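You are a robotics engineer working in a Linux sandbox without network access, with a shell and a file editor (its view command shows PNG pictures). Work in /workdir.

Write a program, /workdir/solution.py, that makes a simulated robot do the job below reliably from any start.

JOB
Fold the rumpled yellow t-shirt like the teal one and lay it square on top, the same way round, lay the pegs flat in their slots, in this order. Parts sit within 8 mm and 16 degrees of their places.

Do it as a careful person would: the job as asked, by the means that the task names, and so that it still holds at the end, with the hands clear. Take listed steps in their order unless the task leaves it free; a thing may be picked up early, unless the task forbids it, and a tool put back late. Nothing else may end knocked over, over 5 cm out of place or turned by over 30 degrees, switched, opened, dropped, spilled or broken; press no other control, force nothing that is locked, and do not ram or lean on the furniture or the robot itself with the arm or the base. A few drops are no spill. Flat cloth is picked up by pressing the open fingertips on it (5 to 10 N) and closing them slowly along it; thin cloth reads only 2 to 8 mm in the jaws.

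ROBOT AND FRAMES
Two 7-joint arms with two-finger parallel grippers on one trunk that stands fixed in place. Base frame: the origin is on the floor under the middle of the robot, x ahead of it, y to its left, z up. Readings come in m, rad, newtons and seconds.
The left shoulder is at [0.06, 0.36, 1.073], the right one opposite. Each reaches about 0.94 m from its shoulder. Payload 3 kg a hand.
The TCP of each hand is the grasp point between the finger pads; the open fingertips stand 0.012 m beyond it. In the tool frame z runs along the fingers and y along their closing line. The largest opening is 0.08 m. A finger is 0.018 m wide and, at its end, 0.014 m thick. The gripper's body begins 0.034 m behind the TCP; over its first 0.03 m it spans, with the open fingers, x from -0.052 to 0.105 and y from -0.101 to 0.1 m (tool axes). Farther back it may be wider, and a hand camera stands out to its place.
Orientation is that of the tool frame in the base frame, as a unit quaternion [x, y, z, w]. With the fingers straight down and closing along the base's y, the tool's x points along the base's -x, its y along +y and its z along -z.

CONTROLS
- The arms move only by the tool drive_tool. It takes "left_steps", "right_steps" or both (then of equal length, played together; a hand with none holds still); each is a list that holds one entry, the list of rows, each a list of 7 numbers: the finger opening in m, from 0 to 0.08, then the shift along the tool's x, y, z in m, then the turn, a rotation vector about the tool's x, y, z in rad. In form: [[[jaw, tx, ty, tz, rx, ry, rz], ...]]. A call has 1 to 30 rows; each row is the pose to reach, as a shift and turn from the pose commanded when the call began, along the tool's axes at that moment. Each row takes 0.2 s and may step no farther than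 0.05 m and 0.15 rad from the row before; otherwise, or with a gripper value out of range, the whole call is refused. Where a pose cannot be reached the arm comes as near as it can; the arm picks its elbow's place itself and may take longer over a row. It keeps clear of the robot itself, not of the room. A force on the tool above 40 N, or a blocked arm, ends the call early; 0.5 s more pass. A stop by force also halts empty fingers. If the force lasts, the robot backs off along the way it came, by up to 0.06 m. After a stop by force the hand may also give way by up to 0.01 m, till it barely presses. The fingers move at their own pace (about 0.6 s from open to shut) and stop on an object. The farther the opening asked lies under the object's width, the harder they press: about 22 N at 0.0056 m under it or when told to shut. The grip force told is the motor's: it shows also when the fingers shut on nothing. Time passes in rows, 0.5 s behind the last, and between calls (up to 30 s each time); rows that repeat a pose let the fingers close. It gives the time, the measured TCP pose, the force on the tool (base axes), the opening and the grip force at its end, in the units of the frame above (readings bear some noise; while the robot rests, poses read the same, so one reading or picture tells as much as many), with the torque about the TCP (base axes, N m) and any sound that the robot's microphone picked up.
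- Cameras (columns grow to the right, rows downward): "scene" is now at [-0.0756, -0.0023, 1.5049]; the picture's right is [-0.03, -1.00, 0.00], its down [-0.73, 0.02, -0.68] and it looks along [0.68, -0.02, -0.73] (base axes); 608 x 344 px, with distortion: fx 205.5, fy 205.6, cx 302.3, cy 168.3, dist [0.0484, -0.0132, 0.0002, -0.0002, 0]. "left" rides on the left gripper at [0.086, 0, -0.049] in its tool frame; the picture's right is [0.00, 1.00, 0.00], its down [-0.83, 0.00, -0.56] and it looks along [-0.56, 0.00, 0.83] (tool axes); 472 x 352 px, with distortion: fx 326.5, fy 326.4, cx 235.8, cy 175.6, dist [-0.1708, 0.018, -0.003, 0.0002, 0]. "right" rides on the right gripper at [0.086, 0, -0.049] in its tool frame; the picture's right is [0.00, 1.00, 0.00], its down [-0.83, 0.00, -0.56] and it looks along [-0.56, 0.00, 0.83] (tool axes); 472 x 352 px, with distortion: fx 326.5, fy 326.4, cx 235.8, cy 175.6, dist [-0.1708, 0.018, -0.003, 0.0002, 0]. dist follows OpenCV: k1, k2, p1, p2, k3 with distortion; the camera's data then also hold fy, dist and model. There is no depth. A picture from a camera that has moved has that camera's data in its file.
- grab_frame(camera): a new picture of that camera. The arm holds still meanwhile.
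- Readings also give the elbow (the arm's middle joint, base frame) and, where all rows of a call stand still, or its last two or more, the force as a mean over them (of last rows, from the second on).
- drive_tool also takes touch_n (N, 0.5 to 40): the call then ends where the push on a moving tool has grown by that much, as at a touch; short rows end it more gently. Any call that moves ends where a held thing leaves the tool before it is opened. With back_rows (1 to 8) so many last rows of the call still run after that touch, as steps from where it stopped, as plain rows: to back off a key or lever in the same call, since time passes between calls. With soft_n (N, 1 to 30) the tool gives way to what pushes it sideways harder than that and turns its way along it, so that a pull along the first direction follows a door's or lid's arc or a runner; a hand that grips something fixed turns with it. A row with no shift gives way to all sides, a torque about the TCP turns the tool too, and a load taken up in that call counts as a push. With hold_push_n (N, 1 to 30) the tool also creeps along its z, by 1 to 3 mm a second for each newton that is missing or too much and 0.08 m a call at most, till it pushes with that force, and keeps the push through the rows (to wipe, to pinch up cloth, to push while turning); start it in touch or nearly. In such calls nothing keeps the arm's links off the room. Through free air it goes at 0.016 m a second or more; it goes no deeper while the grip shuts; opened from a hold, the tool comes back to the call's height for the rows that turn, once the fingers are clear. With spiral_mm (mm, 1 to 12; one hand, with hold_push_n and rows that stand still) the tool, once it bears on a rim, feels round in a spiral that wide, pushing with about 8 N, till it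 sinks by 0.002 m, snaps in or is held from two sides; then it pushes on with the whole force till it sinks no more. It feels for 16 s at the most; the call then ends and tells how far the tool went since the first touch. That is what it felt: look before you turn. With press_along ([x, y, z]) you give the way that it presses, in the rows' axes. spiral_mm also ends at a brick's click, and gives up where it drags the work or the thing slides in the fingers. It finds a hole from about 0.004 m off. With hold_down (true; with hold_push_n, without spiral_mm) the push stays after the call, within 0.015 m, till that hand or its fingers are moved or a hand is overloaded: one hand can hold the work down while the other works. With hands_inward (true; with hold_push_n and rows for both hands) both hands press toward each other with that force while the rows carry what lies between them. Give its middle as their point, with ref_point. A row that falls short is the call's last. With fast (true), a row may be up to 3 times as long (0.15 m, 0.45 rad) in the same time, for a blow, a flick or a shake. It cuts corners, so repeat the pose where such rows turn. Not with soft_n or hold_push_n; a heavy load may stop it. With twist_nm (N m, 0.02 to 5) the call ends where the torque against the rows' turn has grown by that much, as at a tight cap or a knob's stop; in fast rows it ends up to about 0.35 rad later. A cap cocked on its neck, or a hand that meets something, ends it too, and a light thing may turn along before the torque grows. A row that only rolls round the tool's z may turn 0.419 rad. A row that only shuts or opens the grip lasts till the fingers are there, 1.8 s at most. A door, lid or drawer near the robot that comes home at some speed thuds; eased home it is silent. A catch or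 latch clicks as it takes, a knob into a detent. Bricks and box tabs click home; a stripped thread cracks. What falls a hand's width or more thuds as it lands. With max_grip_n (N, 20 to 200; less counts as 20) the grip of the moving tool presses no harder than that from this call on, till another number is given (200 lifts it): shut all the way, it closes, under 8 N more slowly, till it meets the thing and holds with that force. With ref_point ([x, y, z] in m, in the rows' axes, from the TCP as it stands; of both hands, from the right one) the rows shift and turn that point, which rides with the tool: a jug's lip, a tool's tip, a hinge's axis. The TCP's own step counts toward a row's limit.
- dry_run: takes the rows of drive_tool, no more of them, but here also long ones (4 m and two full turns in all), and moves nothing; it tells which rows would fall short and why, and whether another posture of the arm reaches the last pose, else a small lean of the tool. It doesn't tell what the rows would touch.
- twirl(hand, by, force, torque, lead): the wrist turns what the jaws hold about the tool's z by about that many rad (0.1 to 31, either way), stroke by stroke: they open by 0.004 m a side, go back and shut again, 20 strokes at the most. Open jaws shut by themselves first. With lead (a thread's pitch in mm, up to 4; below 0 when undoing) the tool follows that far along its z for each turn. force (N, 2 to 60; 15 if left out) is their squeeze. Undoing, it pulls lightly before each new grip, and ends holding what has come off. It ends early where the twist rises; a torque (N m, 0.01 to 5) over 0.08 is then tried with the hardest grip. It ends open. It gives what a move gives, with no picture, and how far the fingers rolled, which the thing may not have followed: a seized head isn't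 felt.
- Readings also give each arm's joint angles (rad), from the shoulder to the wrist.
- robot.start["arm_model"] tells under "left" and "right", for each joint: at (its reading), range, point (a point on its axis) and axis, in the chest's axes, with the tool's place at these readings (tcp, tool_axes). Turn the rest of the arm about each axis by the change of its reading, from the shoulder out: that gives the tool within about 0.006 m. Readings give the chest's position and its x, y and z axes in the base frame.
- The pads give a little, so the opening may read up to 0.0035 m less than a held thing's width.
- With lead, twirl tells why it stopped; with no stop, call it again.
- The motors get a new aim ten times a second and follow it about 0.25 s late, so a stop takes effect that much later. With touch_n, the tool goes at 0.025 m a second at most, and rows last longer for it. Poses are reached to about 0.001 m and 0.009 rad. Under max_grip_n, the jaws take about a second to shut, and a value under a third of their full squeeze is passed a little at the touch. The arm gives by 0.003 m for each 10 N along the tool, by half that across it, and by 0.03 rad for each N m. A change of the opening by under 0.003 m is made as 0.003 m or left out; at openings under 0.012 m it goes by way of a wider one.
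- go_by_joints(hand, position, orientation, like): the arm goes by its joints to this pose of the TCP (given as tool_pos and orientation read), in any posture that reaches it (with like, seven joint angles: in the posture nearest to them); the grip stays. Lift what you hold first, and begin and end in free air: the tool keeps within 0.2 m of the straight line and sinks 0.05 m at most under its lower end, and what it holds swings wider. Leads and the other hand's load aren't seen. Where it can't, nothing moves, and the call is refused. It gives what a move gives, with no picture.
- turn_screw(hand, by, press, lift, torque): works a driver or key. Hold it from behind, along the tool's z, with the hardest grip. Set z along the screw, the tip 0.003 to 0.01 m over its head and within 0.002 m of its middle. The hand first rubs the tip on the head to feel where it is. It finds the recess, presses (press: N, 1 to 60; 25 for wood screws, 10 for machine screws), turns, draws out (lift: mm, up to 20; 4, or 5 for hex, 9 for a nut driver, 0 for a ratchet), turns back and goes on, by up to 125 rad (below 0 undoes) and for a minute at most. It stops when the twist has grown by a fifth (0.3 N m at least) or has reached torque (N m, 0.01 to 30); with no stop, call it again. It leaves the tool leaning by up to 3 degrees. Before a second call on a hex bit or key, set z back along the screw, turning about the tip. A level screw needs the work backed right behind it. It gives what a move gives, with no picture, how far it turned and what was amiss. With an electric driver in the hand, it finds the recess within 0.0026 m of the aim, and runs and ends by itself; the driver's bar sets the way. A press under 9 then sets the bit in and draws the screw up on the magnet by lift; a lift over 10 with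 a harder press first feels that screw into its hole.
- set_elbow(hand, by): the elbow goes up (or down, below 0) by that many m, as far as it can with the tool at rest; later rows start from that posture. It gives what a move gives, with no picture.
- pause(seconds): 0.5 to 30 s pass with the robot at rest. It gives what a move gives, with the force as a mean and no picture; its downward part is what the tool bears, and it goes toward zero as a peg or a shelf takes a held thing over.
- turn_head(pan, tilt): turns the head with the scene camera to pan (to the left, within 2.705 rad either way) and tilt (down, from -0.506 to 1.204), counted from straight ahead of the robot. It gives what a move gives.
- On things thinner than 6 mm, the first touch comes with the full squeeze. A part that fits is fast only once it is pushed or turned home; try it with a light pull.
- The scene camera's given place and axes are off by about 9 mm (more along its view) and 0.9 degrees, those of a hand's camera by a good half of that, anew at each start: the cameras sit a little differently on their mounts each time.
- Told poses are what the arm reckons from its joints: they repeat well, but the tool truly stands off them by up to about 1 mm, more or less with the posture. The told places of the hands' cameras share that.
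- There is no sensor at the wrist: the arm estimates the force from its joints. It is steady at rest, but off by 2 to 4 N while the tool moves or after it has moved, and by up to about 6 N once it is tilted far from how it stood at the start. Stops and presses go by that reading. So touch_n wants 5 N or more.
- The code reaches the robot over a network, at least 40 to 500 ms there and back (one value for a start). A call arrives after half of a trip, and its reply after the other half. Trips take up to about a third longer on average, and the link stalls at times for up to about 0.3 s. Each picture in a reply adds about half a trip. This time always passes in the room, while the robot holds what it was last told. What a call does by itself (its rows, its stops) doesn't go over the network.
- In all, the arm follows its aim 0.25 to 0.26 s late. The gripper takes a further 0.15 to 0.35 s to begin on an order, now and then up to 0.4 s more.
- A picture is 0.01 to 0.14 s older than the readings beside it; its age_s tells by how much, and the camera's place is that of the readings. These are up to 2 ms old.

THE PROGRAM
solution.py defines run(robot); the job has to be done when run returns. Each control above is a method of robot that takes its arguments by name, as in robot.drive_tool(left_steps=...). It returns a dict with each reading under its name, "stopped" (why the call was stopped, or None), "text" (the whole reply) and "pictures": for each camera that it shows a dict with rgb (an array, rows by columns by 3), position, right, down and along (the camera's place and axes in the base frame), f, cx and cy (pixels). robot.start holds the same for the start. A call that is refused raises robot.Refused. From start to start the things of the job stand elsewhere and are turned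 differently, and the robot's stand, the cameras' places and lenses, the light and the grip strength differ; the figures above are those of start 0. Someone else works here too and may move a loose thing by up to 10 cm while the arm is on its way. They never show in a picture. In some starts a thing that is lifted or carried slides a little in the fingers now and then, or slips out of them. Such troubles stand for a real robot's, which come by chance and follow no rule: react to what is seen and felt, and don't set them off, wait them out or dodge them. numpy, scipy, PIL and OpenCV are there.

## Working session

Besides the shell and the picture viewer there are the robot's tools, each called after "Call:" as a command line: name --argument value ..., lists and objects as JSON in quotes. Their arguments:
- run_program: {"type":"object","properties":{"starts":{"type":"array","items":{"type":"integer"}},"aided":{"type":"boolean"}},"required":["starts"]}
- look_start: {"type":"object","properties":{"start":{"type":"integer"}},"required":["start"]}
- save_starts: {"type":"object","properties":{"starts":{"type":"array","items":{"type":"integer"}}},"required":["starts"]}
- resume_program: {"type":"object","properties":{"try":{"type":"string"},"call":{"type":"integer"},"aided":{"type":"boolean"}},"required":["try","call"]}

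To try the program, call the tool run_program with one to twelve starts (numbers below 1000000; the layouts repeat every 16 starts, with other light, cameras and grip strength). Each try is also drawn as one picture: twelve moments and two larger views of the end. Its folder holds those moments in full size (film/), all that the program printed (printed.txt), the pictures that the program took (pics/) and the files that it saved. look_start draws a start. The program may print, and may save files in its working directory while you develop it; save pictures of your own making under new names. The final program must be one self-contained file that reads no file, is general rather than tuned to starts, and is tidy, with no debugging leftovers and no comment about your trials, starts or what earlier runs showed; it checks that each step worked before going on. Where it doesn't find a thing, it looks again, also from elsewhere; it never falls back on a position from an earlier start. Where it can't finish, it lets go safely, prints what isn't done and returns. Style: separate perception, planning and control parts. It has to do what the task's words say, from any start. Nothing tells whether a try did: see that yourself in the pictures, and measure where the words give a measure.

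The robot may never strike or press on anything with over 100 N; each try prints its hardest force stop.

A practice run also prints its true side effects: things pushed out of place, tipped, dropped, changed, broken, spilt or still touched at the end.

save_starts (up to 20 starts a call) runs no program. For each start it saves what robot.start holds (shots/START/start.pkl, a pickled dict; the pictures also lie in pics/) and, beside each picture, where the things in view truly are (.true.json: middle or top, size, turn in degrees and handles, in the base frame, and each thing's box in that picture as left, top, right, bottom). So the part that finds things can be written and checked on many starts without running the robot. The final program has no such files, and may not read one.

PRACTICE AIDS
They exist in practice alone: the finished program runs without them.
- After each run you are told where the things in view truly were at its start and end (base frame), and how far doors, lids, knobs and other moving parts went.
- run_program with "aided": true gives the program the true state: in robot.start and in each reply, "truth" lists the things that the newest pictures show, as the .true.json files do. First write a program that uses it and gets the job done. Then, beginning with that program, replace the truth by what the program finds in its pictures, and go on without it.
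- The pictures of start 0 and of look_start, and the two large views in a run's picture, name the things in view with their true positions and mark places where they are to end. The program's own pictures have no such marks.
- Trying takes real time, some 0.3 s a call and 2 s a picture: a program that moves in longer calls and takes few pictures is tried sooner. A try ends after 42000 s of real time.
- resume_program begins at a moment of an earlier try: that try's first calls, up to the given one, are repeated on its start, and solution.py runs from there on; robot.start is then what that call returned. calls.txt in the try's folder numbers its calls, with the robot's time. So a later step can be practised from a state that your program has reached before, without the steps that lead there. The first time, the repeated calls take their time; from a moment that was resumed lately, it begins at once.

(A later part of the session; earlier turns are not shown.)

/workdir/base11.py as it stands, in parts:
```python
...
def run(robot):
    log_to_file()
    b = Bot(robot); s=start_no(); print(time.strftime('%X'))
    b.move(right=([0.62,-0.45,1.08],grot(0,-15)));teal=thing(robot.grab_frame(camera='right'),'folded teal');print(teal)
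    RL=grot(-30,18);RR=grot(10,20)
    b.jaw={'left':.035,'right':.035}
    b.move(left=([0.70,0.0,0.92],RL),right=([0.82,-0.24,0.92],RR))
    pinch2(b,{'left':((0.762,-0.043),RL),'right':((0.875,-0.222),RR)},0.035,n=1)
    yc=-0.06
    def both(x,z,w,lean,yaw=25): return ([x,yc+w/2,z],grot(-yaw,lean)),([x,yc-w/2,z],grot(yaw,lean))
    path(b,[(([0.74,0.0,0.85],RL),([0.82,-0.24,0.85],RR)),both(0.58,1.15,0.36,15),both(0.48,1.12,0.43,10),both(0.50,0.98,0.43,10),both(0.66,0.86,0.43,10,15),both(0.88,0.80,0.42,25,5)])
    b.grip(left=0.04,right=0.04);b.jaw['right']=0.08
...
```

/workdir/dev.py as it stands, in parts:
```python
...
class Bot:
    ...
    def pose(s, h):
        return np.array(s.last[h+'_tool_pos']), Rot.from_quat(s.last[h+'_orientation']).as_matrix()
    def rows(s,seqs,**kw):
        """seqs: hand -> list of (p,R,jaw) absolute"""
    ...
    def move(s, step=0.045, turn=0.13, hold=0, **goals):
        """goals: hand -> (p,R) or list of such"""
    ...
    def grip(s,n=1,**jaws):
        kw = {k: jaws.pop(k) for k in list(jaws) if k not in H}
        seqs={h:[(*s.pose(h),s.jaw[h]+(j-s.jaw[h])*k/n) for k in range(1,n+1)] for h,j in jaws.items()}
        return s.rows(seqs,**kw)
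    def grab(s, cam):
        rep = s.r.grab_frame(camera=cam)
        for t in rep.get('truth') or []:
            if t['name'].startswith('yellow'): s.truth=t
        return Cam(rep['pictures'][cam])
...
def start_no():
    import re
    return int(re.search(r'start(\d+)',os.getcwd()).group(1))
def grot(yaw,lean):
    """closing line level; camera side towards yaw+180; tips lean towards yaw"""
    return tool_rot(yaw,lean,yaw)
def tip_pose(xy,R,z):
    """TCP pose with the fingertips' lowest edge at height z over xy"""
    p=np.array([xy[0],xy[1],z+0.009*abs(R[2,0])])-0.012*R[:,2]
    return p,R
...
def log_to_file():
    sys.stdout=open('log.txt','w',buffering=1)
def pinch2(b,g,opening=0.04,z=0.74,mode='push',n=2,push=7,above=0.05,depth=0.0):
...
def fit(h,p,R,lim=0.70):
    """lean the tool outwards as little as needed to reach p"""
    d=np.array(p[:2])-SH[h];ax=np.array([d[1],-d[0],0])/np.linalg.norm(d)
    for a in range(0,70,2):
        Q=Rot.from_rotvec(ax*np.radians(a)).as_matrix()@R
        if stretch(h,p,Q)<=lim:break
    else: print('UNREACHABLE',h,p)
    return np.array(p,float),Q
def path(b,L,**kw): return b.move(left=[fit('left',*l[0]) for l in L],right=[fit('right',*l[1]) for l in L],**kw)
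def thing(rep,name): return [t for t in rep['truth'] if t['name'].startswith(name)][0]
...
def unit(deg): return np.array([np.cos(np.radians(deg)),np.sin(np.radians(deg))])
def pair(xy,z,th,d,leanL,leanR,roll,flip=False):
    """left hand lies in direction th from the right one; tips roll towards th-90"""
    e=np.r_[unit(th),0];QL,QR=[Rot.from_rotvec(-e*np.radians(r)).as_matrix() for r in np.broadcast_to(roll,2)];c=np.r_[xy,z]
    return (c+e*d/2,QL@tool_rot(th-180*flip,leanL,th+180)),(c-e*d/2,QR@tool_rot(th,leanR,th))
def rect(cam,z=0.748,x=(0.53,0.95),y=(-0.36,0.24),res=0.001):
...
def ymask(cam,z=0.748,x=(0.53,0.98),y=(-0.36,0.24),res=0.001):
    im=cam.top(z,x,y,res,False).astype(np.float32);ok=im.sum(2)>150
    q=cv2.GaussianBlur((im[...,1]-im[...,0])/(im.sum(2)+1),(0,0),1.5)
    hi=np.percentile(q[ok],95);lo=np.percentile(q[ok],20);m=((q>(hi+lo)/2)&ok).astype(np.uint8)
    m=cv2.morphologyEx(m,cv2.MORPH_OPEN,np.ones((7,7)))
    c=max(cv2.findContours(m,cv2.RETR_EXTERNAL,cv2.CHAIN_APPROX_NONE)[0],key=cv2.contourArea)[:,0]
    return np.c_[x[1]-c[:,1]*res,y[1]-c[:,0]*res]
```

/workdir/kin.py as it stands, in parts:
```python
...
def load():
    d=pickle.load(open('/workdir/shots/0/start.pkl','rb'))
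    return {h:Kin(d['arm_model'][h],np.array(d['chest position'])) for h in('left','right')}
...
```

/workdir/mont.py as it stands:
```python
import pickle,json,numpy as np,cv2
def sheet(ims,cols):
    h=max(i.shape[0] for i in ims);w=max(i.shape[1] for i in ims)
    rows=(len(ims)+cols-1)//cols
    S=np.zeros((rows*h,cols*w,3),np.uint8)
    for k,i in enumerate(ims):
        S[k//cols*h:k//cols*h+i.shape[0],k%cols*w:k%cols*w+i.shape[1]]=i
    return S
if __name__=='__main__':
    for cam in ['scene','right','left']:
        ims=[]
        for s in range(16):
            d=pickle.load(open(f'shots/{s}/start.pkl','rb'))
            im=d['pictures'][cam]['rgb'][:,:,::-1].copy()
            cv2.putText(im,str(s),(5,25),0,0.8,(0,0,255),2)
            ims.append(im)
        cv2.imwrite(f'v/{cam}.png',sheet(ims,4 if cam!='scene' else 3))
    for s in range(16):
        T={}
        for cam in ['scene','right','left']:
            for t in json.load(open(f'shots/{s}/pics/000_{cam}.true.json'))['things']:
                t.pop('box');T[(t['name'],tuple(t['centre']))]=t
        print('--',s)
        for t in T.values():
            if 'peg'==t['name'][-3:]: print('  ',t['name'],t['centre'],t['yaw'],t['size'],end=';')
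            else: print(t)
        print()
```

```bash
cd /workdir; cat solution.py; echo -----; cat kin.py; echo -----; cat cam.py; echo ----; cat lg.sh st.py show.py; ./lg.sh runs/015_start0/log.txt
```

```text
import sys; sys.path.insert(0,'/workdir')
from dev import *
def run(robot):
    log_to_file()
    b = Bot(robot); s=start_no()
    def go(W,**k):
        for w in W: path(b,[w],**k)
    b.jaw={'left':0.03,'right':0.03}
    b.move(right=([0.55,-0.25,1.08],grot(45,0)))
    d=0.277
    path(b,[pair((0.77,-0.06),0.9,90,d,0,0,0)])
    path(b,[pair((0.70,-0.05),1.08,90,d,0,0,0),pair((0.68,-0.05),1.08,45,d,0,10,0),pair((0.683,-0.07),1.04,0,d,-10,18,15)])
    path(b,[pair((0.683,y),z,0,d,-10,15,ro) for y,z,ro in[(-0.075,0.96,20),(0.04,0.84,(15,25)),(0.15,0.775,(10,25))]],step=0.03)
    b.move(left=(b.pose('left')[0]+[0,0.01,0.08],None),right=(b.pose('right')[0]+[0,0.01,0.08],None))
    b.move(right=[([0.50,0.0,0.88],None),([0.55,-0.15,1.0],grot(0,-15))])
    b.move(left=([0.56,0.14,1.08],grot(0,-15)))
    print(b.upd(robot.set_elbow(hand='left',by=0.1))['stopped'],b.last['left_elbow'],b.last['time_s'])
    d=0.17;m=np.array([0.775,0.07])
    b.move(left=([0.74,0.16,0.95],grot(-20,0)),right=([0.70,-0.1,0.95],grot(30,0)))
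    path(b,[pair(m,0.86,90,d,6,0,0,True),pair(m,0.79,90,d,6,0,0,True)])
    psi=[5,5,0,-10][s%4];tc=np.array([0.70,-0.205]);rl=[-40,-55,-50,-45][s%4];ll=[15,15,5,10][s%4]
    def over(t,h,ro=rl): return pair(tc+unit(psi+90)*t,0.80+h,psi+180,d,ll,0,(ro,0),True)
    go([pair((0.72,0.05),1.12,100,d,10,0,0,True),pair((0.71,-0.01),1.16,140,d,12,0,(rl/2,0),True),over(0.15,0.37)])
    go([over(0.0875,0.275),over(0.0275,0.215),over(-0.1325,0.165),over(-0.0325,0.15),over(0.0275,0.105),over(0.073,0.08)],step=0.035)
    b.grab('scene')
    b.move(left=(b.pose('left')[0]-0.06*b.pose('left')[1][:,2],None),right=(b.pose('right')[0]+[0,0,0.06],None))
    b.move(left=([0.50,0.12,1.0],grot(0,0)))
    b.move(right=[([0.66,-0.2,1.0],grot(100,0)),([0.56,-0.2,1.06],grot(0,-15))])
-----
import numpy as np, pickle
from scipy.spatial.transform import Rotation as Rot
DOWN = np.diag([-1.0, 1.0, -1.0])
def tool_rot(yaw=0.0, lean=0.0, lean_dir=0.0):
    a = np.radians(lean_dir)
    axis = np.array([np.sin(a), -np.cos(a), 0.0])
    return Rot.from_rotvec(axis*np.radians(lean)).as_matrix() @ Rot.from_euler('z', yaw, degrees=True).as_matrix() @ DOWN
def rod(a,t):
    K=np.array([[0,-a[2],a[1]],[a[2],0,-a[0]],[-a[1],a[0],0]])
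    return np.eye(3)+np.sin(t)*K+(1-np.cos(t))*K@K
class Kin:
    def __init__(s,m,chest):
        s.at=np.array(m['at']);s.rng=np.array(m['range']);s.pt=np.array(m['point'])+chest
        s.ax=np.array(m['axis']);s.ax/=np.linalg.norm(s.ax,axis=1)[:,None]
        s.tcp=np.array(m['tcp'])+chest;s.R=Rot.from_matrix(np.array(m['tool_axes']).T).as_matrix()
    def fk(s,q):
        R=np.eye(3);t=np.zeros(3);P=[];A=[]
        for i in range(7):
            P.append(R@s.pt[i]+t);A.append(R@s.ax[i])
            r=rod(s.ax[i],q[i]-s.at[i])
            t=t+R@(s.pt[i]-r@s.pt[i]);R=R@r
        return R@s.tcp+t,R@s.R,np.array(P),np.array(A)
    def ik(s,p,R,q0=None,it=80):
        q=np.array(s.at if q0 is None else q0,float)
        for _ in range(it):
            x,Rx,P,A=s.fk(q)
            e=np.r_[p-x,0.3*Rot.from_matrix(R@Rx.T).as_rotvec()]
            if np.linalg.norm(e)<2e-4:break
            J=np.r_[np.cross(A,x-P).T,0.3*A.T]
            free=np.ones(7)
            for _ in range(2):
                Jf=J*free
                dq=Jf.T@np.linalg.solve(Jf@Jf.T+1e-4*np.eye(6),e)
                free[((q<=s.rng[:,0]+.051)&(dq<0))|((q>=s.rng[:,1]-.051)&(dq>0))]=0
            dq*=min(1,0.3/np.abs(dq).max())
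            q=np.clip(q+dq,s.rng[:,0]+.05,s.rng[:,1]-.05)
        return q,np.linalg.norm(e)
def load():
    d=pickle.load(open('/workdir/shots/0/start.pkl','rb'))
    return {h:Kin(d['arm_model'][h],np.array(d['chest position'])) for h in('left','right')}
if __name__=='__main__':
    K=load()
    for lean in [0,15,30,45]:
        print('lean',lean)
        for y in [0.36,0.2,0.1,0,-0.1,-0.2,-0.36,-0.5]:
            k=K['right'];q=k.ik(np.array([.55,y,.9]),tool_rot())[0];best=0
            for x in np.arange(.4,1.0,.01):
                ld=np.degrees(np.arctan2(y+.36,x-.06))
                q,e=k.ik(np.array([x,y,.752]),tool_rot(0,lean,ld),q)
                if e<1e-3:best=x
            print(y,round(best,2),end=' | ')
        print()
-----
import numpy as np, cv2, json
class Cam:
    def __init__(s,p):
        s.rgb=p['rgb'];s.pos=np.array(p['position'],float)
        R=np.array([p['right'],p['down'],p['along']],float);u,_,v=np.linalg.svd(R);s.R=u@v
        s.K=np.array([[p['f'],0,p['cx']],[0,p.get('fy',p['f']),p['cy']],[0,0,1.]]);s.d=np.array(p.get('dist',[0]*5),float)
    def project(s,P):
        Q=(np.asarray(P,float)-s.pos)@s.R.T
        z=np.maximum(Q[...,2],1e-6);x=Q[...,0]/z;y=Q[...,1]/z;r2=x*x+y*y
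        k1,k2,p1,p2,k3=s.d;g=1+k1*r2+k2*r2**2+k3*r2**3
        u=s.K[0,0]*(x*g+2*p1*x*y+p2*(r2+2*x*x))+s.K[0,2];v=s.K[1,1]*(y*g+p1*(r2+2*y*y)+2*p2*x*y)+s.K[1,2]
        bad=(r2>(1.6 if s.K[0,0]>320 else 3.5))|(Q[...,2]<=0)
        return np.stack([np.where(bad,-1e4,u),np.where(bad,-1e4,v)],-1)
    def rays(s,uv):
        n=cv2.undistortPoints(np.asarray(uv,float).reshape(-1,1,2),s.K,s.d).reshape(-1,2)
        return np.c_[n,np.ones(len(n))]@s.R
    def at_z(s,uv,z):
        r=s.rays(uv);return s.pos+r*((z-s.pos[2])/r[:,2])[:,None]
    def top(s,z=0.742,x=(0.45,1.15),y=(-0.7,0.5),res=0.0015,grid=True):
        X,Y=np.meshgrid(np.arange(x[1],x[0],-res),np.arange(y[1],y[0],-res),indexing='ij')
        uv=s.project(np.stack([X,Y,np.full_like(X,z)],-1)).astype(np.float32)
        im=cv2.remap(s.rgb,uv[...,0],uv[...,1],cv2.INTER_CUBIC)[:,:,::-1].copy()
        if grid:
            for gx in np.arange(np.ceil(x[0]*10)/10,x[1],.1):
                cv2.putText(im,f'{gx:.1f}',(0,int((x[1]-gx)/res)+4),0,.4,(255,255,255))
                for gy in np.arange(np.ceil(y[0]*10)/10,y[1],.1):
                    cv2.drawMarker(im,(int((y[1]-gy)/res),int((x[1]-gx)/res)),(255,0,0),0,7)
            for gy in np.arange(np.ceil(y[0]*10)/10,y[1],.1):
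                cv2.putText(im,f'{gy:.1f}',(int((y[1]-gy)/res)-12,12),0,.4,(255,255,255))
        return im
def loadcam(f):
    f=f.replace('.png','');p=json.load(open(f+'.json'));p['rgb']=cv2.imread(f+'.png')[:,:,::-1].copy();return Cam(p)
----
#!/bin/bash
sed 's/F\[[^]]*\]//g; s/.press_along[^}]*//; s/; the commanded pose is now the measured one//; s/(the readings are from after the stop)//; s/err //g; s/  */ /g; s/ rows [0-9]*s//' "$@"
import sys,cv2,glob,re,os
from show import dirs
from cam import *
from mont import sheet
# st.py RUN idx[,idx] x0 x1 y0 y1 z cols res : rectified top views of the idx-th right-camera picture
a=sys.argv;ims=[]
for d in dirs(a[1]):
    fs=[f for f in sorted(glob.glob(d+'/pics/*_right.png')) if '/000_' not in f]
    for i in a[2].split(','):
        if int(i)>=len(fs):continue
        im=loadcam(fs[int(i)]).top(z=float(a[7]),x=(float(a[3]),float(a[4])),y=(float(a[5]),float(a[6])),res=float(a[9]))
        cv2.putText(im,re.search(r'start(\d+)',d).group(1),(30,40),0,.7,(0,0,255),2);ims.append(im)
cv2.imwrite('v/'+(a[10] if len(a)>10 else 'a')+'.png',sheet(ims,int(a[8])))
"""show.py RUN [raw|top] [slice] [starts]"""
import sys,glob,cv2,os,re
from cam import *
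from mont import sheet
def dirs(run):
    if run=='-': run=os.path.basename(sorted(glob.glob('/workdir/runs/*'))[-1])[:3]
    return sorted(glob.glob(f'/workdir/runs/{int(run):03d}_*'),key=lambda d:int(re.search(r'start(\d+)',d).group(1)))
if __name__=='__main__':
    a=sys.argv[1:]+[None]*6
    mode=a[1] or 'raw';ims=[];n=0
    for d in dirs(a[0] or '-'):
        st=re.search(r'start(\d+)',d).group(1)
        if a[3] and a[3]!='-' and st not in a[3].split(','):continue
        fs=[f for f in sorted(glob.glob(d+'/pics/*.png')) if '/000_' not in f]
        if a[2]: fs=[f for sl in a[2].split(',') for f in (lambda r:r if isinstance(r,list) else [r])(eval('fs['+sl+']'))]
        n=max(n,len(fs))
        for f in fs:
            if mode=='top': im=loadcam(f).top(x=(.45,1.15),y=(-.45,.35),res=.0017)
            elif mode=='front':
                c=loadcam(f);Z,Y=np.meshgrid(np.arange(1.4,.75,-.0017),np.arange(.3,-.45,-.0017),indexing='ij')
                uv=c.project(np.stack([Y*0+.58,Y,Z],-1)).astype(np.float32);im=cv2.remap(c.rgb,uv[...,0],uv[...,1],cv2.INTER_CUBIC)[:,:,::-1]
            else:
                im=cv2.imread(f)
                if 'scene' in f: im=im[:,68:540]
            im=im.copy();cv2.putText(im,st+':'+os.path.basename(f)[:-4],(30,30),0,.5,(0,0,255),1);ims.append(im)
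    cv2.imwrite('/workdir/v/a.png',sheet(ims,int(a[4]) if a[4] else min(len(ims),4 if len(ims)>6 or len(ims)==4 else 3)))
00:00:23
[2.7] 10 | r [ 0.62 -0.451 1.08 ] 1mm 0deg o0.0799 e-0.36,1.36
{'name': 'white laundry board', 'centre': [0.779, -0.497, 0.743], 'size': [0.23, 0.28, 0.006], 'yaw': -93.0, 'tilt': 0, 'foot_top_z': [0.74, 0.746]}
[6.2] 10 | l [ 0.7 -0. 0.919] 1mm 0deg o0.0353 e0.27,1.28 | r [ 0.821 -0.241 0.92 ] 2mm 0deg o0.035 e-0.29,1.26
[8.2] 6 | l [ 0.759 -0.041 0.759] 2mm 0deg o0.0353 e0.22,1.13 | r [ 0.872 -0.222 0.758] 1mm 0deg o0.035 e-0.29,1.11
[14.2] 2 {'hold_push_n': 7} | l [ 0.759 -0.042 0.759] 1mm 1deg o0.0026 e0.22,1.13 | r [ 0.875 -0.22 0.757] 4mm 0deg o0.0036 e-0.29,1.10
[20.8] 29 | l [0.864 0.15 0.799] 1mm 0deg o0.0026 e0.28,1.14 | r [ 0.863 -0.271 0.794] 6mm 1deg o0.0034 e-0.30,1.16
[22.3] 1 | l [0.864 0.15 0.799] 0mm 0deg o0.0396 e0.28,1.14 | r [ 0.864 -0.271 0.794] 0mm 0deg o0.0403 e-0.30,1.16
[26.0] 13 | l [0.551 0.218 1. ] 2mm 0deg o0.0396 e0.34,1.39 | r [ 0.5 -0.1 1.12] 0mm 0deg o0.0799 e-0.33,1.39
[30.5] 16 | l [0.77 0.08 0.758] 1mm 0deg o0.0396 e0.23,1.13 | r [ 0.777 -0.199 0.758] 1mm 0deg o0.0401 e-0.28,1.17
[32.5] 3 {'hold_push_n': 7} | l [0.771 0.08 0.756] 2mm 1deg o0.0041 e0.23,1.13 | r [ 0.778 -0.198 0.756] 3mm 0deg o0.0034 e-0.29,1.17
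[37.9] 23 | l [ 0.824 -0.068 1.036] 5mm 1deg o0.0036 e0.23,1.20 | r [ 0.544 -0.07 1.038] 3mm 1deg o0.0034 e-0.31,1.39
[42.1] 14 | l [0.822 0.151 0.774] 1mm 0deg o0.0036 e0.36,1.14 | r [0.546 0.15 0.774] 2mm 0deg o0.0031 e-0.12,1.17
[43.6] 1 | l [0.822 0.15 0.774] 1mm 0deg o0.0298 e0.36,1.13 | r [0.546 0.15 0.774] 1mm 0deg o0.0302 e-0.13,1.17
[45.2] 4 | l [0.813 0.17 0.898] 1mm 0deg o0.0298 e0.39,1.22 | r [0.534 0.17 0.898] 0mm 0deg o0.0302 e-0.14,1.23
[47.0] 9 stopped in row 1 (left hand): the arm was blocked | l [0.813 0.169 0.899] 386mm 27deg o0.0298 e0.44,1.17 | r [0.533 0.17 0.898] 213mm 39deg o0.0302 e-0.13,1.23
{'name': 'yellow t-shirt', 'centre': [0.687, 0.058, 0.743], 'corners': [[0.535, -0.024, 0.738], [0.904, 0.024, 0.742], [0.848, 0.151, 0.753], [0.529, 0.155, 0.743]], 'top_z': 0.775, 'own_corners': [[0.844, -0.032, 0.742], [0.542, -0.001, 0.735], [0.53, 0.047, 0.654], [0.888, 0.029, 0.744]], 'lies_open': 0.5, 'neck': [0.675, -0.064, 0.742]}
fold -0.6211382668639709 0.16165386787125918 len 0.22564060798374086
[51.3] 15 | r [ 0.62 -0.45 1. ] 1mm 0deg o0.0797 e-0.38,1.38
off -0.029019475219659883
[54.3] 13 | r [ 0.794 -0.649 0.911] 156mm 2deg o0.0797 e-0.50,1.10
[56.9] 30 | r [ 0.798 -0.628 0.78 ] 304mm 8deg o0.0797 e-0.49,1.03
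[63.1] 25 | r [ 0.56 -0.205 1.079] 1mm 0deg o0.0797 e-0.33,1.38
[('folded tea', [0.728, -0.244], -84.0), ('folded red', [0.733, -0.249], -87.0), ('white laun', [0.745, -0.317], -87.0)]
[64.8] 18 stopped in row 2 (left hand): the arm was blocked | l [0.808 0.17 0.903] 148mm 93deg o0.0497 e0.44,1.18 | r [ 0.568 -0.198 1.07 ] 405mm 89deg o0.0497 e-0.33,1.38
[66.8] 3 {'hold_push_n': 7} | l [0.808 0.167 0.897] 7mm 0deg o0.0 e0.44,1.18 | r [ 0.566 -0.198 1.066] 4mm 0deg o0.0 e-0.33,1.38
[70.8] 16 | l [0.723 0.14 1.035] 1mm 0deg o0.0 e0.44,1.25 | r [ 0.738 -0.032 1.036] 1mm 0deg o0.0 e-0.27,1.27
[74.2] 16 | l [0.634 0.018 1.176] 125mm 32deg o0.0 e0.37,1.35 | r [ 0.779 -0.058 1.176] 30mm 26deg o0.0 e-0.29,1.27
UNREACHABLE left [ 0.64158202 -0.38631274 0.965 ]
[77.0] 27 | l [ 0.631 -0.02 1.156] 376mm 49deg o0.0 e0.35,1.34 | r [ 0.782 -0.084 1.147] 303mm 31deg o0.0 e-0.33,1.24
[78.3] 20 | l [ 0.631 -0.051 1.133] 338mm 22deg o0.0 e0.34,1.32 | r [ 0.785 -0.115 1.114] 296mm 18deg o0.0 e-0.35,1.24
[79.7] 1 | l [ 0.631 -0.051 1.132] 0mm 0deg o0.025 e0.34,1.32 | r [ 0.785 -0.115 1.114] 0mm 0deg o0.025 e-0.35,1.24
[81.4] 4 | l [ 0.617 -0.033 1.214] 18mm 0deg o0.025 e0.34,1.34 | r [ 0.779 -0.108 1.191] 24mm 0deg o0.025 e-0.29,1.22
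[87.2] 24 stopped in row 22 (left hand): the arm was blocked (forearm on something outside) | l [0.503 0.118 1.088] 49mm 4deg o0.0799 e0.44,1.38 | r [ 0.598 -0.218 1.083] 52mm 30deg o0.0799 e-0.37,1.37
rect [0.682 0.01 ] [0.303 0.202] 0.0 out [0. 0.005] [0.023 0.005]
teal [ 0.728 -0.244] 6.0 {'name': 'yellow t-shirt', 'centre': [0.687, 0.058, 0.743], 'corners': [[0.535, -0.024, 0.738], [0.904, 0.024, 0.742], [0.848, 0.151, 0.753], [0.529, 0.155, 0.743]], 'top_z': 0.775, 'own_corners': [[0.844, -0.032, 0.742], [0.542, -0.001, 0.735], [0.53, 0.047, 0.654], [0.888, 0.029, 0.744]], 'lies_open': 0.5, 'neck': [0.675, -0.064, 0.742]}
[89.8] 6 | r [ 0.46 -0.243 0.929] 1mm 1deg o0.0799 e-0.29,1.39
[91.4] 5 stopped in row 2 (left hand): the arm was blocked (forearm on something outside) | l [0.5 0.124 1.085] 166mm 5deg o0.0799 e0.45,1.38 | r [ 0.47 -0.234 0.934] 198mm 33deg o0.0799 e-0.28,1.39
off -0.01686304822191836
[95.6] 18 stopped in row 17 (right hand): the force on the tool passed its limit at 40 N | r [ 0.72 -0.172 0.797] 41mm 0deg o0.0799 e-0.13,1.15
[97.2] 15 stopped in row 4 (right hand): the force on the tool passed its limit at 55 N | r [ 0.725 -0.177 0.792] 199mm 6deg o0.0799 e-0.13,1.15
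[98.9] 23 stopped in row 5 (right hand): the force on the tool passed its limit at 49 N | r [ 0.758 -0.278 0.789] 415mm 96deg o0.0799 e-0.16,1.14
[('folded tea', [0.764, -0.355], -88.0), ('folded red', [0.767, -0.38], -91.0), ('white laun', [0.778, -0.431], -88.0)]
00:25:53
```

```bash
cd /workdir; ls runs/015_start3/pics; python3 st.py 15 2 0.5 1.0 -0.25 0.25 0.745 4 0.0014
```

```text
000_left.json
000_left.png
000_right.json
000_right.png
000_scene.json
000_scene.png
002_right.json
002_right.png
012_right.json
012_right.png
019_scene.json
019_scene.png
025_right.json
025_right.png
032_right.json
032_right.png
039_scene.json
039_scene.png
047_right.json
047_right.png
049_right.json
049_right.png
057_right.json
057_right.png
```

View /workdir/v/a.png

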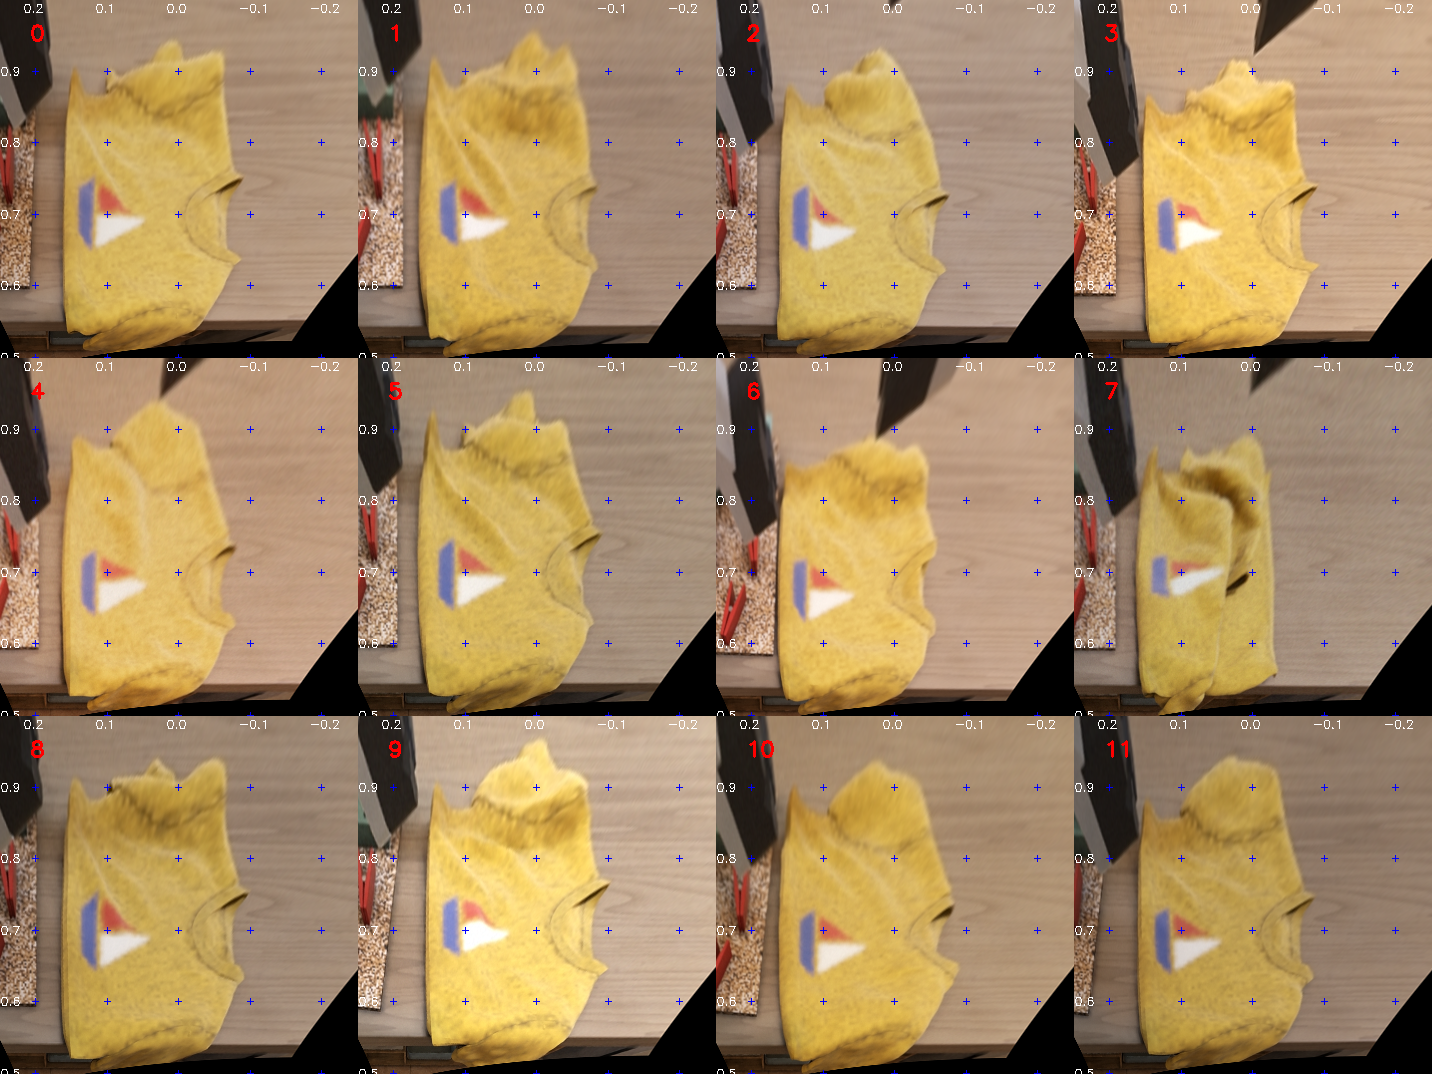

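View /workdir/start0/pics/000_scene.png

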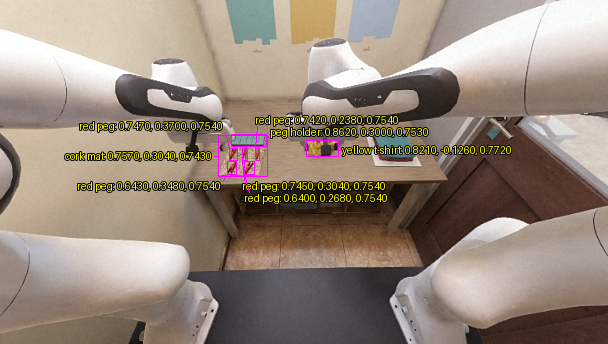

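```bash
cd /workdir; for s in 0 1 2 3 4 5 6 7 8 9 10 11; do echo -n "$s: "; grep hold_push runs/015_start$s/log.txt | head -2 | grep -o ' o0[0-9.]*' | tr -d '\n'; echo; done; python3 st.py 15 1 0.5 1.0 -0.32 0.22 0.745 4 0.0015; python3 -c "
import pickle,numpy as np
for s in range(16):
    d=pickle.load(open(f'shots/{s}/start.pkl','rb'));print(s,d['left_tool_pos'],d['right_tool_pos'],d['left_elbow'][1],d['chest position'],d['head pan, tilt'])
"
```

```text
0:  o0.0026 o0.0036 o0.0041 o0.0034
1:  o0.0024 o0.0024 o0.0035 o0.0028
2:  o0.0027 o0.0027 o0.0038 o0.0043
3:  o0.0028 o0.0028 o0.0047 o0.0028
4:  o0.0025 o0.0029 o0.0022 o0.0034
5:  o0.0028 o0.0025 o0.0047 o0.004
6:  o0.0026 o0.0029 o0.0036 o0.0038
7:  o0.0026 o0.0023 o0.0043 o0.0046
8:  o0.0022 o0.0026 o0.0042 o0.0038
9:  o0.0028 o0.0024 o0.0038 o0.0032
10:  o0.0027 o0.0023 o0.0038 o0.0042
11:  o0.0026 o0.0026 o0.0035 o0.0042
0 [0.4788, 0.3245, 1.0293] [0.4058, -0.062, 1.0881] 0.3521 [-0.0002, 0.0, 1.0731] [-0.026, 0.82]
1 [0.4579, 0.3085, 1.0936] [0.564, -0.1114, 1.065] 0.359 [0.0, 0.0, 1.0729] [0.126, 0.707]
2 [0.4997, 0.3647, 1.0699] [0.6669, -0.0357, 1.09] 0.3618 [0.0, -0.0002, 1.073] [0.033, 0.757]
3 [0.5228, 0.3736, 1.0158] [0.4805, -0.069, 1.0355] 0.3609 [0.0001, -0.0, 1.073] [-0.007, 0.801]
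4 [0.4007, 0.3391, 1.0739] [0.4075, -0.052, 1.097] 0.365 [-0.0, -0.0, 1.0731] [0.031, 0.742]
5 [0.4363, 0.4112, 1.0895] [0.483, -0.0401, 1.0106] 0.348 [0.0, -0.0002, 1.073] [0.152, 0.747]
6 [0.4466, 0.4225, 1.0843] [0.4082, -0.0376, 1.05] 0.352 [-0.0001, -0.0002, 1.073] [0.106, 0.724]
7 [0.5275, 0.4, 1.0198] [0.5592, -0.0228, 1.0254] 0.3611 [-0.0, 0.0, 1.0729] [0.017, 0.74]
8 [0.4402, 0.4032, 1.0871] [0.4818, -0.0592, 1.0433] 0.3489 [0.0, -0.0, 1.073] [0.04, 0.723]
9 [0.4575, 0.4341, 1.0885] [0.6137, -0.0256, 1.0295] 0.355 [-0.0001, -0.0001, 1.073] [-0.009, 0.789]
10 [0.4771, 0.3228, 1.0285] [0.5416, -0.0962, 1.0721] 0.3519 [0.0002, -0.0001, 1.0729] [0.072, 0.728]
11 [0.5042, 0.3797, 1.0901] [0.5303, -0.0309, 1.0241] 0.3569 [0.0002, 0.0002, 1.0729] [0.073, 0.714]
12 [0.5261, 0.42, 1.0857] [0.5439, -0.0148, 1.0193] 0.359 [-0.0001, -0.0002, 1.073] [0.112, 0.726]
13 [0.483, 0.352, 1.094] [0.4088, -0.0393, 1.0781] 0.3612 [0.0, -0.0001, 1.0729] [0.056, 0.724]
14 [0.5646, 0.3867, 1.0716] [0.5724, -0.1076, 1.043] 0.3601 [-0.0001, -0.0, 1.0731] [0.017, 0.752]
15 [0.4837, 0.4404, 1.0761] [0.5279, -0.114, 1.1] 0.351 [0.0002, -0.0, 1.0729] [0.093, 0.709]
```

View /workdir/v/a.png

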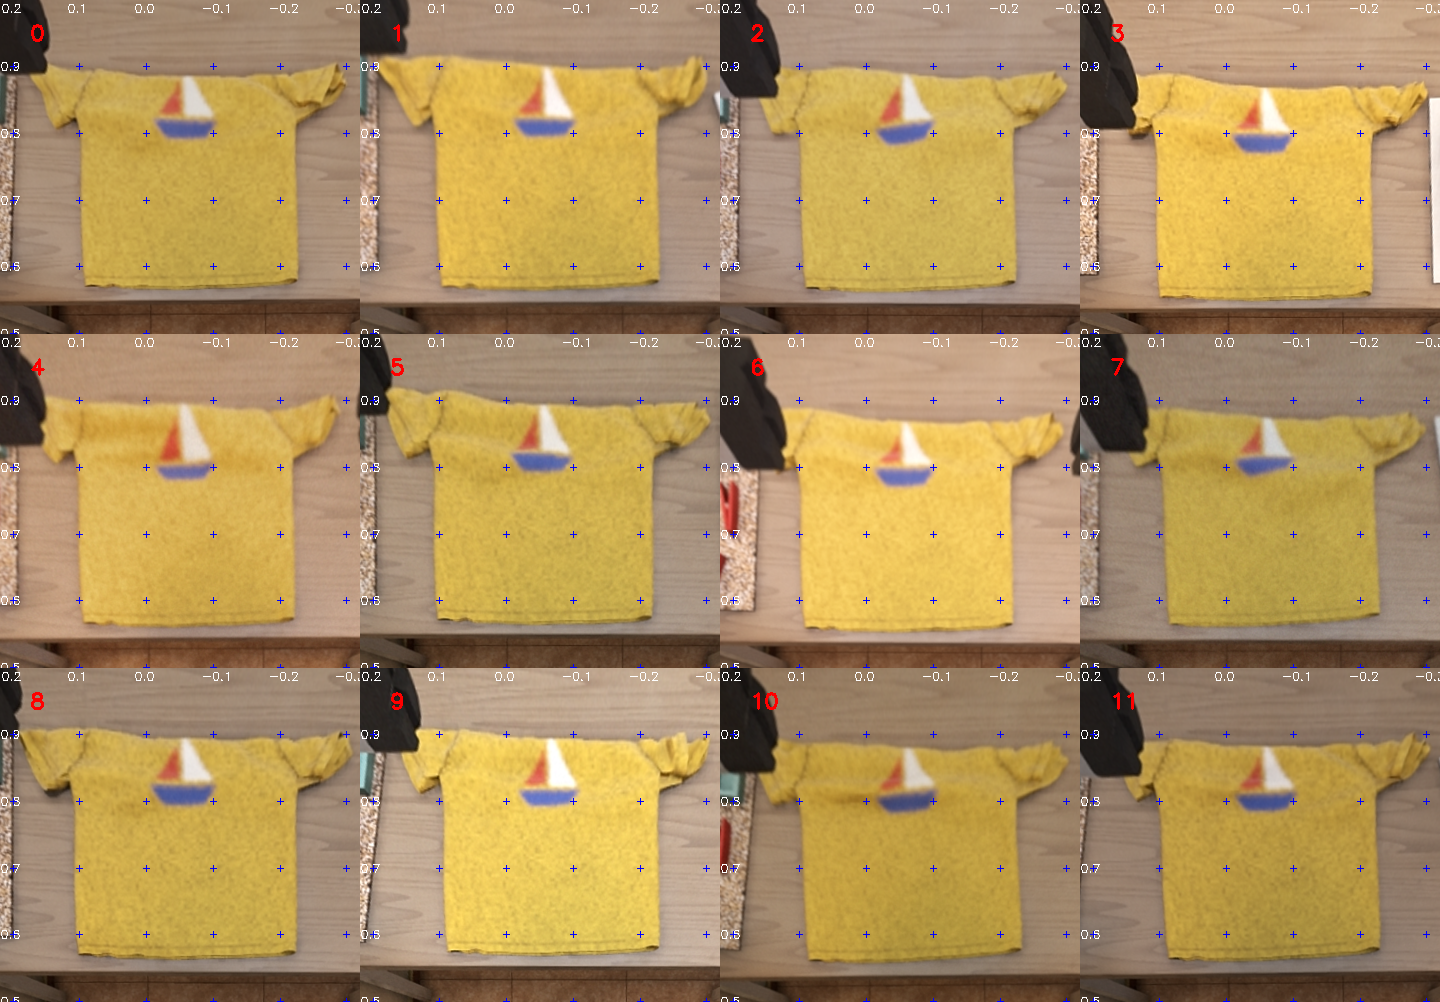

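```bash
cd /workdir; python3 -c "
import cv2,glob,numpy as np
from mont import sheet
ims=[]
for s in [0,3,6,7]:
    f=sorted(glob.glob(f'runs/015_start{s}/pics/01*_scene.png')+glob.glob(f'runs/015_start{s}/pics/02*_scene.png'))[0]
    ims.append(cv2.resize(cv2.imread(f)[40:200,220:440],None,fx=3,fy=3,interpolation=cv2.INTER_CUBIC))
cv2.imwrite('v/a.png',sheet(ims,2))"; ls runs/015_start7/film; cat runs/015_start7/calls.txt | head -30 | cut -c1-100
```

```text
00_0s.png
01_7s.png
02_18s.png
03_24s.png
04_40s.png
05_45s.png
06_52s.png
07_60s.png
08_69s.png
09_74s.png
10_82s.png
11_83s.png
1 2.7 s drive_tool
2 3.1 s grab_frame
3 6.9 s drive_tool
4 9.0 s drive_tool
5 11.3 s drive_tool
6 18.0 s drive_tool
7 20.2 s drive_tool
8 23.9 s drive_tool
9 24.2 s grab_frame
10 28.6 s drive_tool
11 39.7 s drive_tool
12 45.3 s drive_tool
13 45.7 s grab_frame
14 50.0 s drive_tool
15 51.5 s drive_tool
16 53.2 s drive_tool
17 55.0 s drive_tool
18 55.4 s grab_frame
19 60.3 s drive_tool
20 64.9 s drive_tool
21 69.2 s drive_tool
22 74.0 s drive_tool
23 74.3 s grab_frame
24 76.5 s drive_tool
25 78.6 s drive_tool
26 82.0 s drive_tool
```

View /workdir/v/a.png

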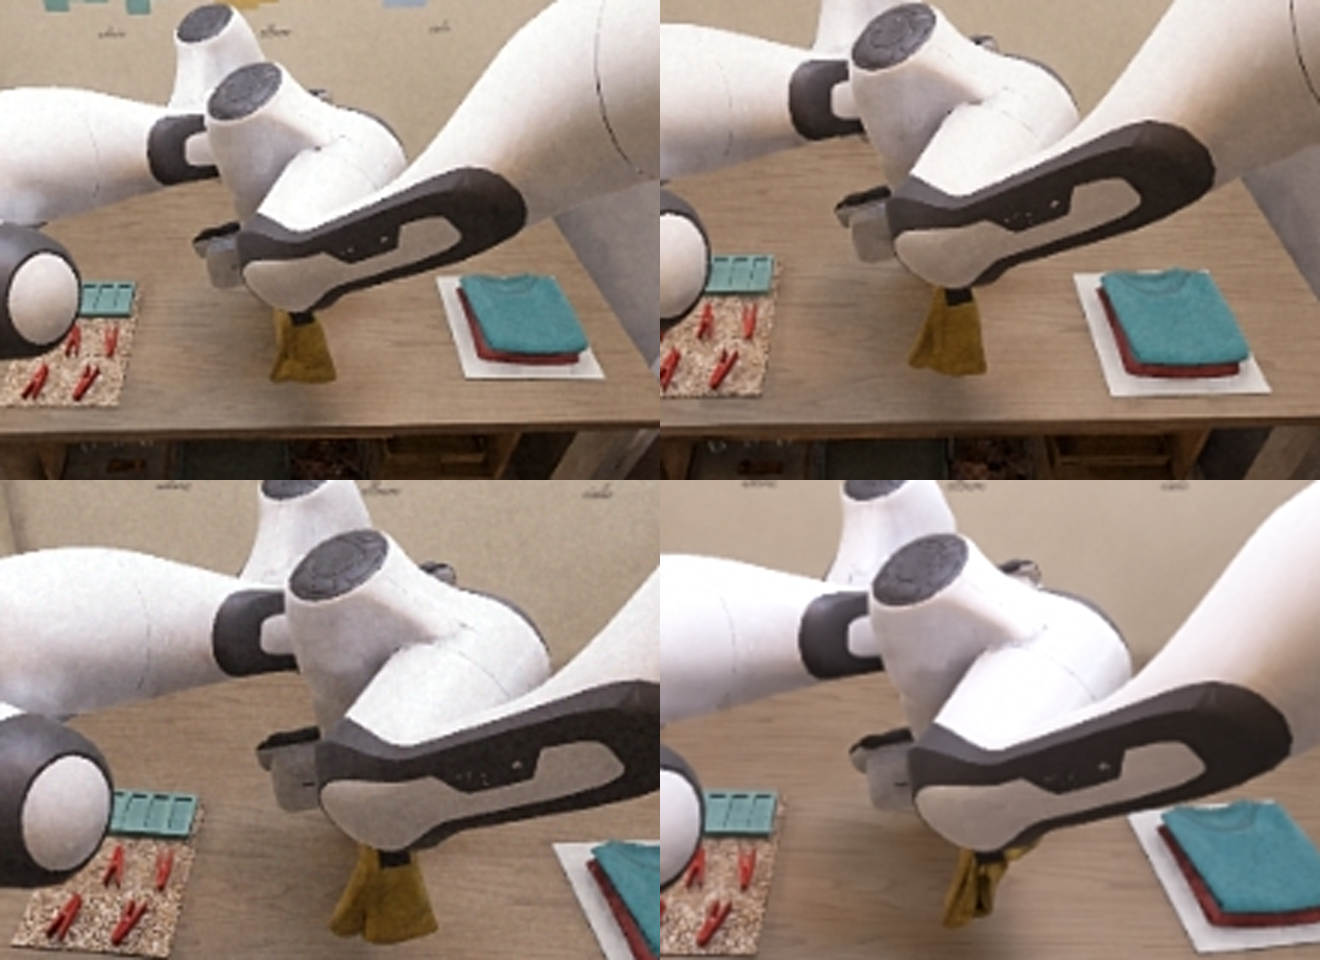

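```bash
cd /workdir; cat > solution.py <<'EOF'
import sys; sys.path.insert(0,'/workdir')
from dev import *
def run(robot):
    log_to_file()
    try: work(robot)
    except Exception:
        import traceback;print(traceback.format_exc())
def work(robot):
    b = Bot(robot); s=start_no()%16; print(time.strftime('%X'))
    b.move(right=([0.62,-0.45,1.08],grot(0,-15)));rep=robot.grab_frame(camera='right');bd0=thing(rep,'white');print(bd0)
    b.move(left=([0.64,-0.04,1.02],grot(-15,-10)));b.grab('left')
    RL=grot(-30,18);RR=grot(10,20)
    b.jaw={'left':.035,'right':.035}
    b.move(left=([0.70,0.0,0.92],RL),right=([0.82,-0.24,0.92],RR))
    b.grab('left');b.grab('right')
    pinch2(b,{'left':((0.762,-0.043),RL),'right':((0.875,-0.222),RR)},0.035,n=1)
    yc=-0.06
    def both(x,z,w,lean,yaw=25): return ([x,yc+w/2,z],grot(-yaw,lean)),([x,yc-w/2,z],grot(yaw,lean))
    path(b,[(([0.74,0.0,0.85],RL),([0.82,-0.24,0.85],RR)),both(0.58,1.15,0.36,15),both(0.48,1.12,0.43,10),both(0.50,0.98,0.43,10),both(0.66,0.86,0.43,10,15),both(0.87,0.80,0.42,25,5)])
    b.grip(left=0.04,right=0.04);b.jaw['left']=0.08
    b.move(left=[([0.83,0.15,0.92],None),([0.54,-0.02,1.12],grot(0,-10))],right=[([0.83,-0.27,0.92],None),([0.60,-0.38,1.0],grot(0,0))])
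    b.grab('left')
    c=np.array(b.truth['own_corners'])[:2,:2];c=c[np.argsort(-c[:,1])];print(b.truth)
    u=(c[0]-c[1])/np.linalg.norm(c[0]-c[1]);v=np.array([u[1],-u[0]]);yaw=np.degrees(np.arctan2(v[1],v[0]));mid=c.mean(0)
    def go(W,**k):
        rep=path(b,W,**k)
        if np.linalg.norm(b.pose('left')[0]-W[-1][0][0])>0.02: print('FELL SHORT')
    def pinch_pair(l,r,op,via,push=7):
        b.jaw={h:op for h in H};up=lambda p,z:(p[0]+[0,0,z],p[1]);l=fit('left',*l);r=fit('right',*r)
        b.move(left=via[0]+[up(l,0.06),up(l,0.012),up(l,0.003)],right=via[1]+[up(r,0.06),up(r,0.012),up(r,0.003)])
        b.rows({h:[(*b.pose(h),op)]+[(*b.pose(h),op*(1-k/2)) for k in range(1,3)] for h in H},hold_push_n=push)
    d=0.28;m=mid+v*0.203
    l,r=pair(m,0.755,yaw+90,d,0,0,0);pinch_pair(l,r,0.04,([],[]))
    d=0.277
    go([pair(m-v*0.02,0.90,yaw+90,d,0,0,0),pair((0.70,-0.05),1.08,90,d,0,0,0),pair((0.68,-0.05),1.08,45,d,0,10,0),pair((0.683,-0.07),1.04,0,d,-10,18,15)])
    go([pair((0.683,y),z,0,d,-10,15,ro) for y,z,ro in[(-0.075,0.96,20),(0.04,0.84,(15,25)),(0.15,0.775,(10,25))]],step=0.03)
    b.grip(left=0.03,right=0.03)
    b.move(**{h:(b.pose(h)[0]+[0,0.015,0.08],None) for h in H})
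    b.jaw={h:0.08 for h in H}
    b.move(right=[([0.50,0.0,0.88],None),([0.55,-0.2,1.0],grot(0,-15)),([0.62,-0.45,1.0],grot(-45,-8))])
    b.move(left=([0.60,0.05,1.08],grot(0,-15)))
    cam=b.grab('left');neck=np.array(b.truth['neck'][:2]);print(b.truth)
    P=ymask(cam);xs=np.arange(max(neck[0]-0.1,0.58),neck[0]+0.12,0.01);ys=[P[abs(P[:,0]-x)<0.003,1].max() for x in xs];k,y0=np.polyfit(xs,ys,1)
    a=np.degrees(np.arctan(k));u=unit(a);v=unit(a-90);ln=(neck-np.array([0,y0]))@v;print('fold',a,y0+k*neck[0],'len',ln)
    def push(bd,to,psi2,side,yo,lean):
        psi=bd['yaw']+90;c=np.array(bd['centre'][:2]);D=to-c;L=np.linalg.norm(D)
        n=unit((psi+psi2)/2+90*side);t=np.array([-n[1],n[0]]);off=-(0.115*(D@t)/(D@n)+0.0085*np.radians(psi2-psi)/L);print('off',off)
        def at(f,gap=0,z=0):
            y=psi+(psi2-psi)*f+90*side;p=c+D*f-unit(y)*(0.124+gap)+unit(y+90)*off
            return tip_pose(p,grot(y+yo*side,lean),0.7415+z)
        b.move(right=[at(0,-0.06,0.16),at(0,0.015,0.075),at(0,0.015,0.015),at(0,0.012)],hold=1)
        b.move(right=[at(f) for f in np.linspace(0,1,5)],step=0.016)
        b.move(right=[at(1,0.015),at(1,0.03,0.15)])
    def report(rep): print([(t['name'][:10],t['centre'][:2],t.get('yaw')) for t in rep['truth'] if t['name'][:4] in('fold','whit')])
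    b.move(left=([0.56,0.10,1.08],grot(0,-15)))
    push(bd0,np.array([0.705,-0.21]),5,1,-180,-8)
    b.move(right=([0.60,-0.48,1.0],grot(0,0)),left=([0.60,-0.14,1.10],grot(0,-15)))
    rep=robot.grab_frame(camera='left');report(rep);teal=thing(rep,'folded teal');bd=thing(rep,'white')
    A=neck+u*0.095-v*0.036;B=neck+u*0.095-v*(ln-0.018);d=np.linalg.norm(A-B);m=(A+B)/2
    op=[0.05,0.07][s%2]
    l,r=pair(m,0.759,a+90,d,6,0,0,True)
    b.move(left=([0.70,0.16,0.95],grot(-20,0)))
    pinch_pair(l,r,op,([([0.74,0.16,0.92],grot(-50,0))],[([0.70,-0.12,0.95],grot(45,0))]))
    psi=teal['yaw']+90;tc=np.array(teal['centre'][:2]);tc=tc+unit(psi)*(-(ln+0.012)/2+0.018+d/2)
    dh=[0,-0.012,-0.024][s//2%3];back=[-0.1325,-0.115][s//6%2];print('op',op,'dh',dh,'back',back)
    def over(t,h,ro=(-45,0),th=180): return pair(tc+unit(psi+90)*t,0.80+h,psi+th,d,12,0,ro,True)
    go([pair(m-u*0.03,0.92,a+90,d,8,0,0,True),pair((0.72,0.05),1.13,100,d,10,0,0,True),pair((0.71,-0.01),1.17,135,d,12,0,(-25,0),True),over(0.15,0.36,(-50,5),155)])
    b.grab('scene')
    go([over(0.0875,0.275+dh,(-55,5),172),over(0.0275,0.215+dh,(-50,0)),over(back,0.165+dh),over(back+0.04,0.17+dh)],step=0.035)
    go([over(-0.0325,0.15+dh),over(0.0275,0.105+dh),over(0.062,0.055,(-40,0)),over(0.073,0.022,(-40,0))],step=0.03)
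    b.grab('scene')
    b.grip(left=0.025,right=0.025)
    b.move(left=(b.pose('left')[0]-0.06*b.pose('left')[1][:,2],None),right=(b.pose('right')[0]+[0,0.01,0.06],None))
    b.jaw={h:0.08 for h in H}
    b.move(left=([0.50,0.12,1.0],grot(0,0)))
    b.move(right=[([0.70,-0.25,1.0],grot(100,0)),([0.60,-0.48,1.0],grot(45,0))])
    tc=np.array(teal['centre'][:2])
    b.move(left=([0.60,-0.16,1.10],grot(0,-15)))
    rect(b.grab('left'),z=0.80);print('teal',tc,psi,b.truth)
    b.move(left=([0.50,-0.12,0.92],grot(-15,20)));b.grab('left')
    b.move(left=([0.45,0.24,1.06],grot(0,0)))
    push(bd,np.array(bd0['centre'][:2]),bd0['yaw']+90,-1,-180,-28)
    b.move(right=([0.62,-0.45,1.08],grot(0,-15)));report(robot.grab_frame(camera='right'))
    print(time.strftime('%X'))
EOF
python3 - <<'EOF'
import sys; sys.path.insert(0,'/workdir')
from dev import *
for y,yo,side,lean in[(90,-180,1,-8),(-90,-180,-1,-28)]:
    R=grot(y+yo*side,lean);print(y+yo*side,np.round(R[:,0],2),np.round(R[:,2],2))
EOF
```

```text
-90 [-0.    0.99  0.14] [-0.    0.14 -0.99]
90 [-0.   -0.88  0.47] [-0.   -0.47 -0.88]
```

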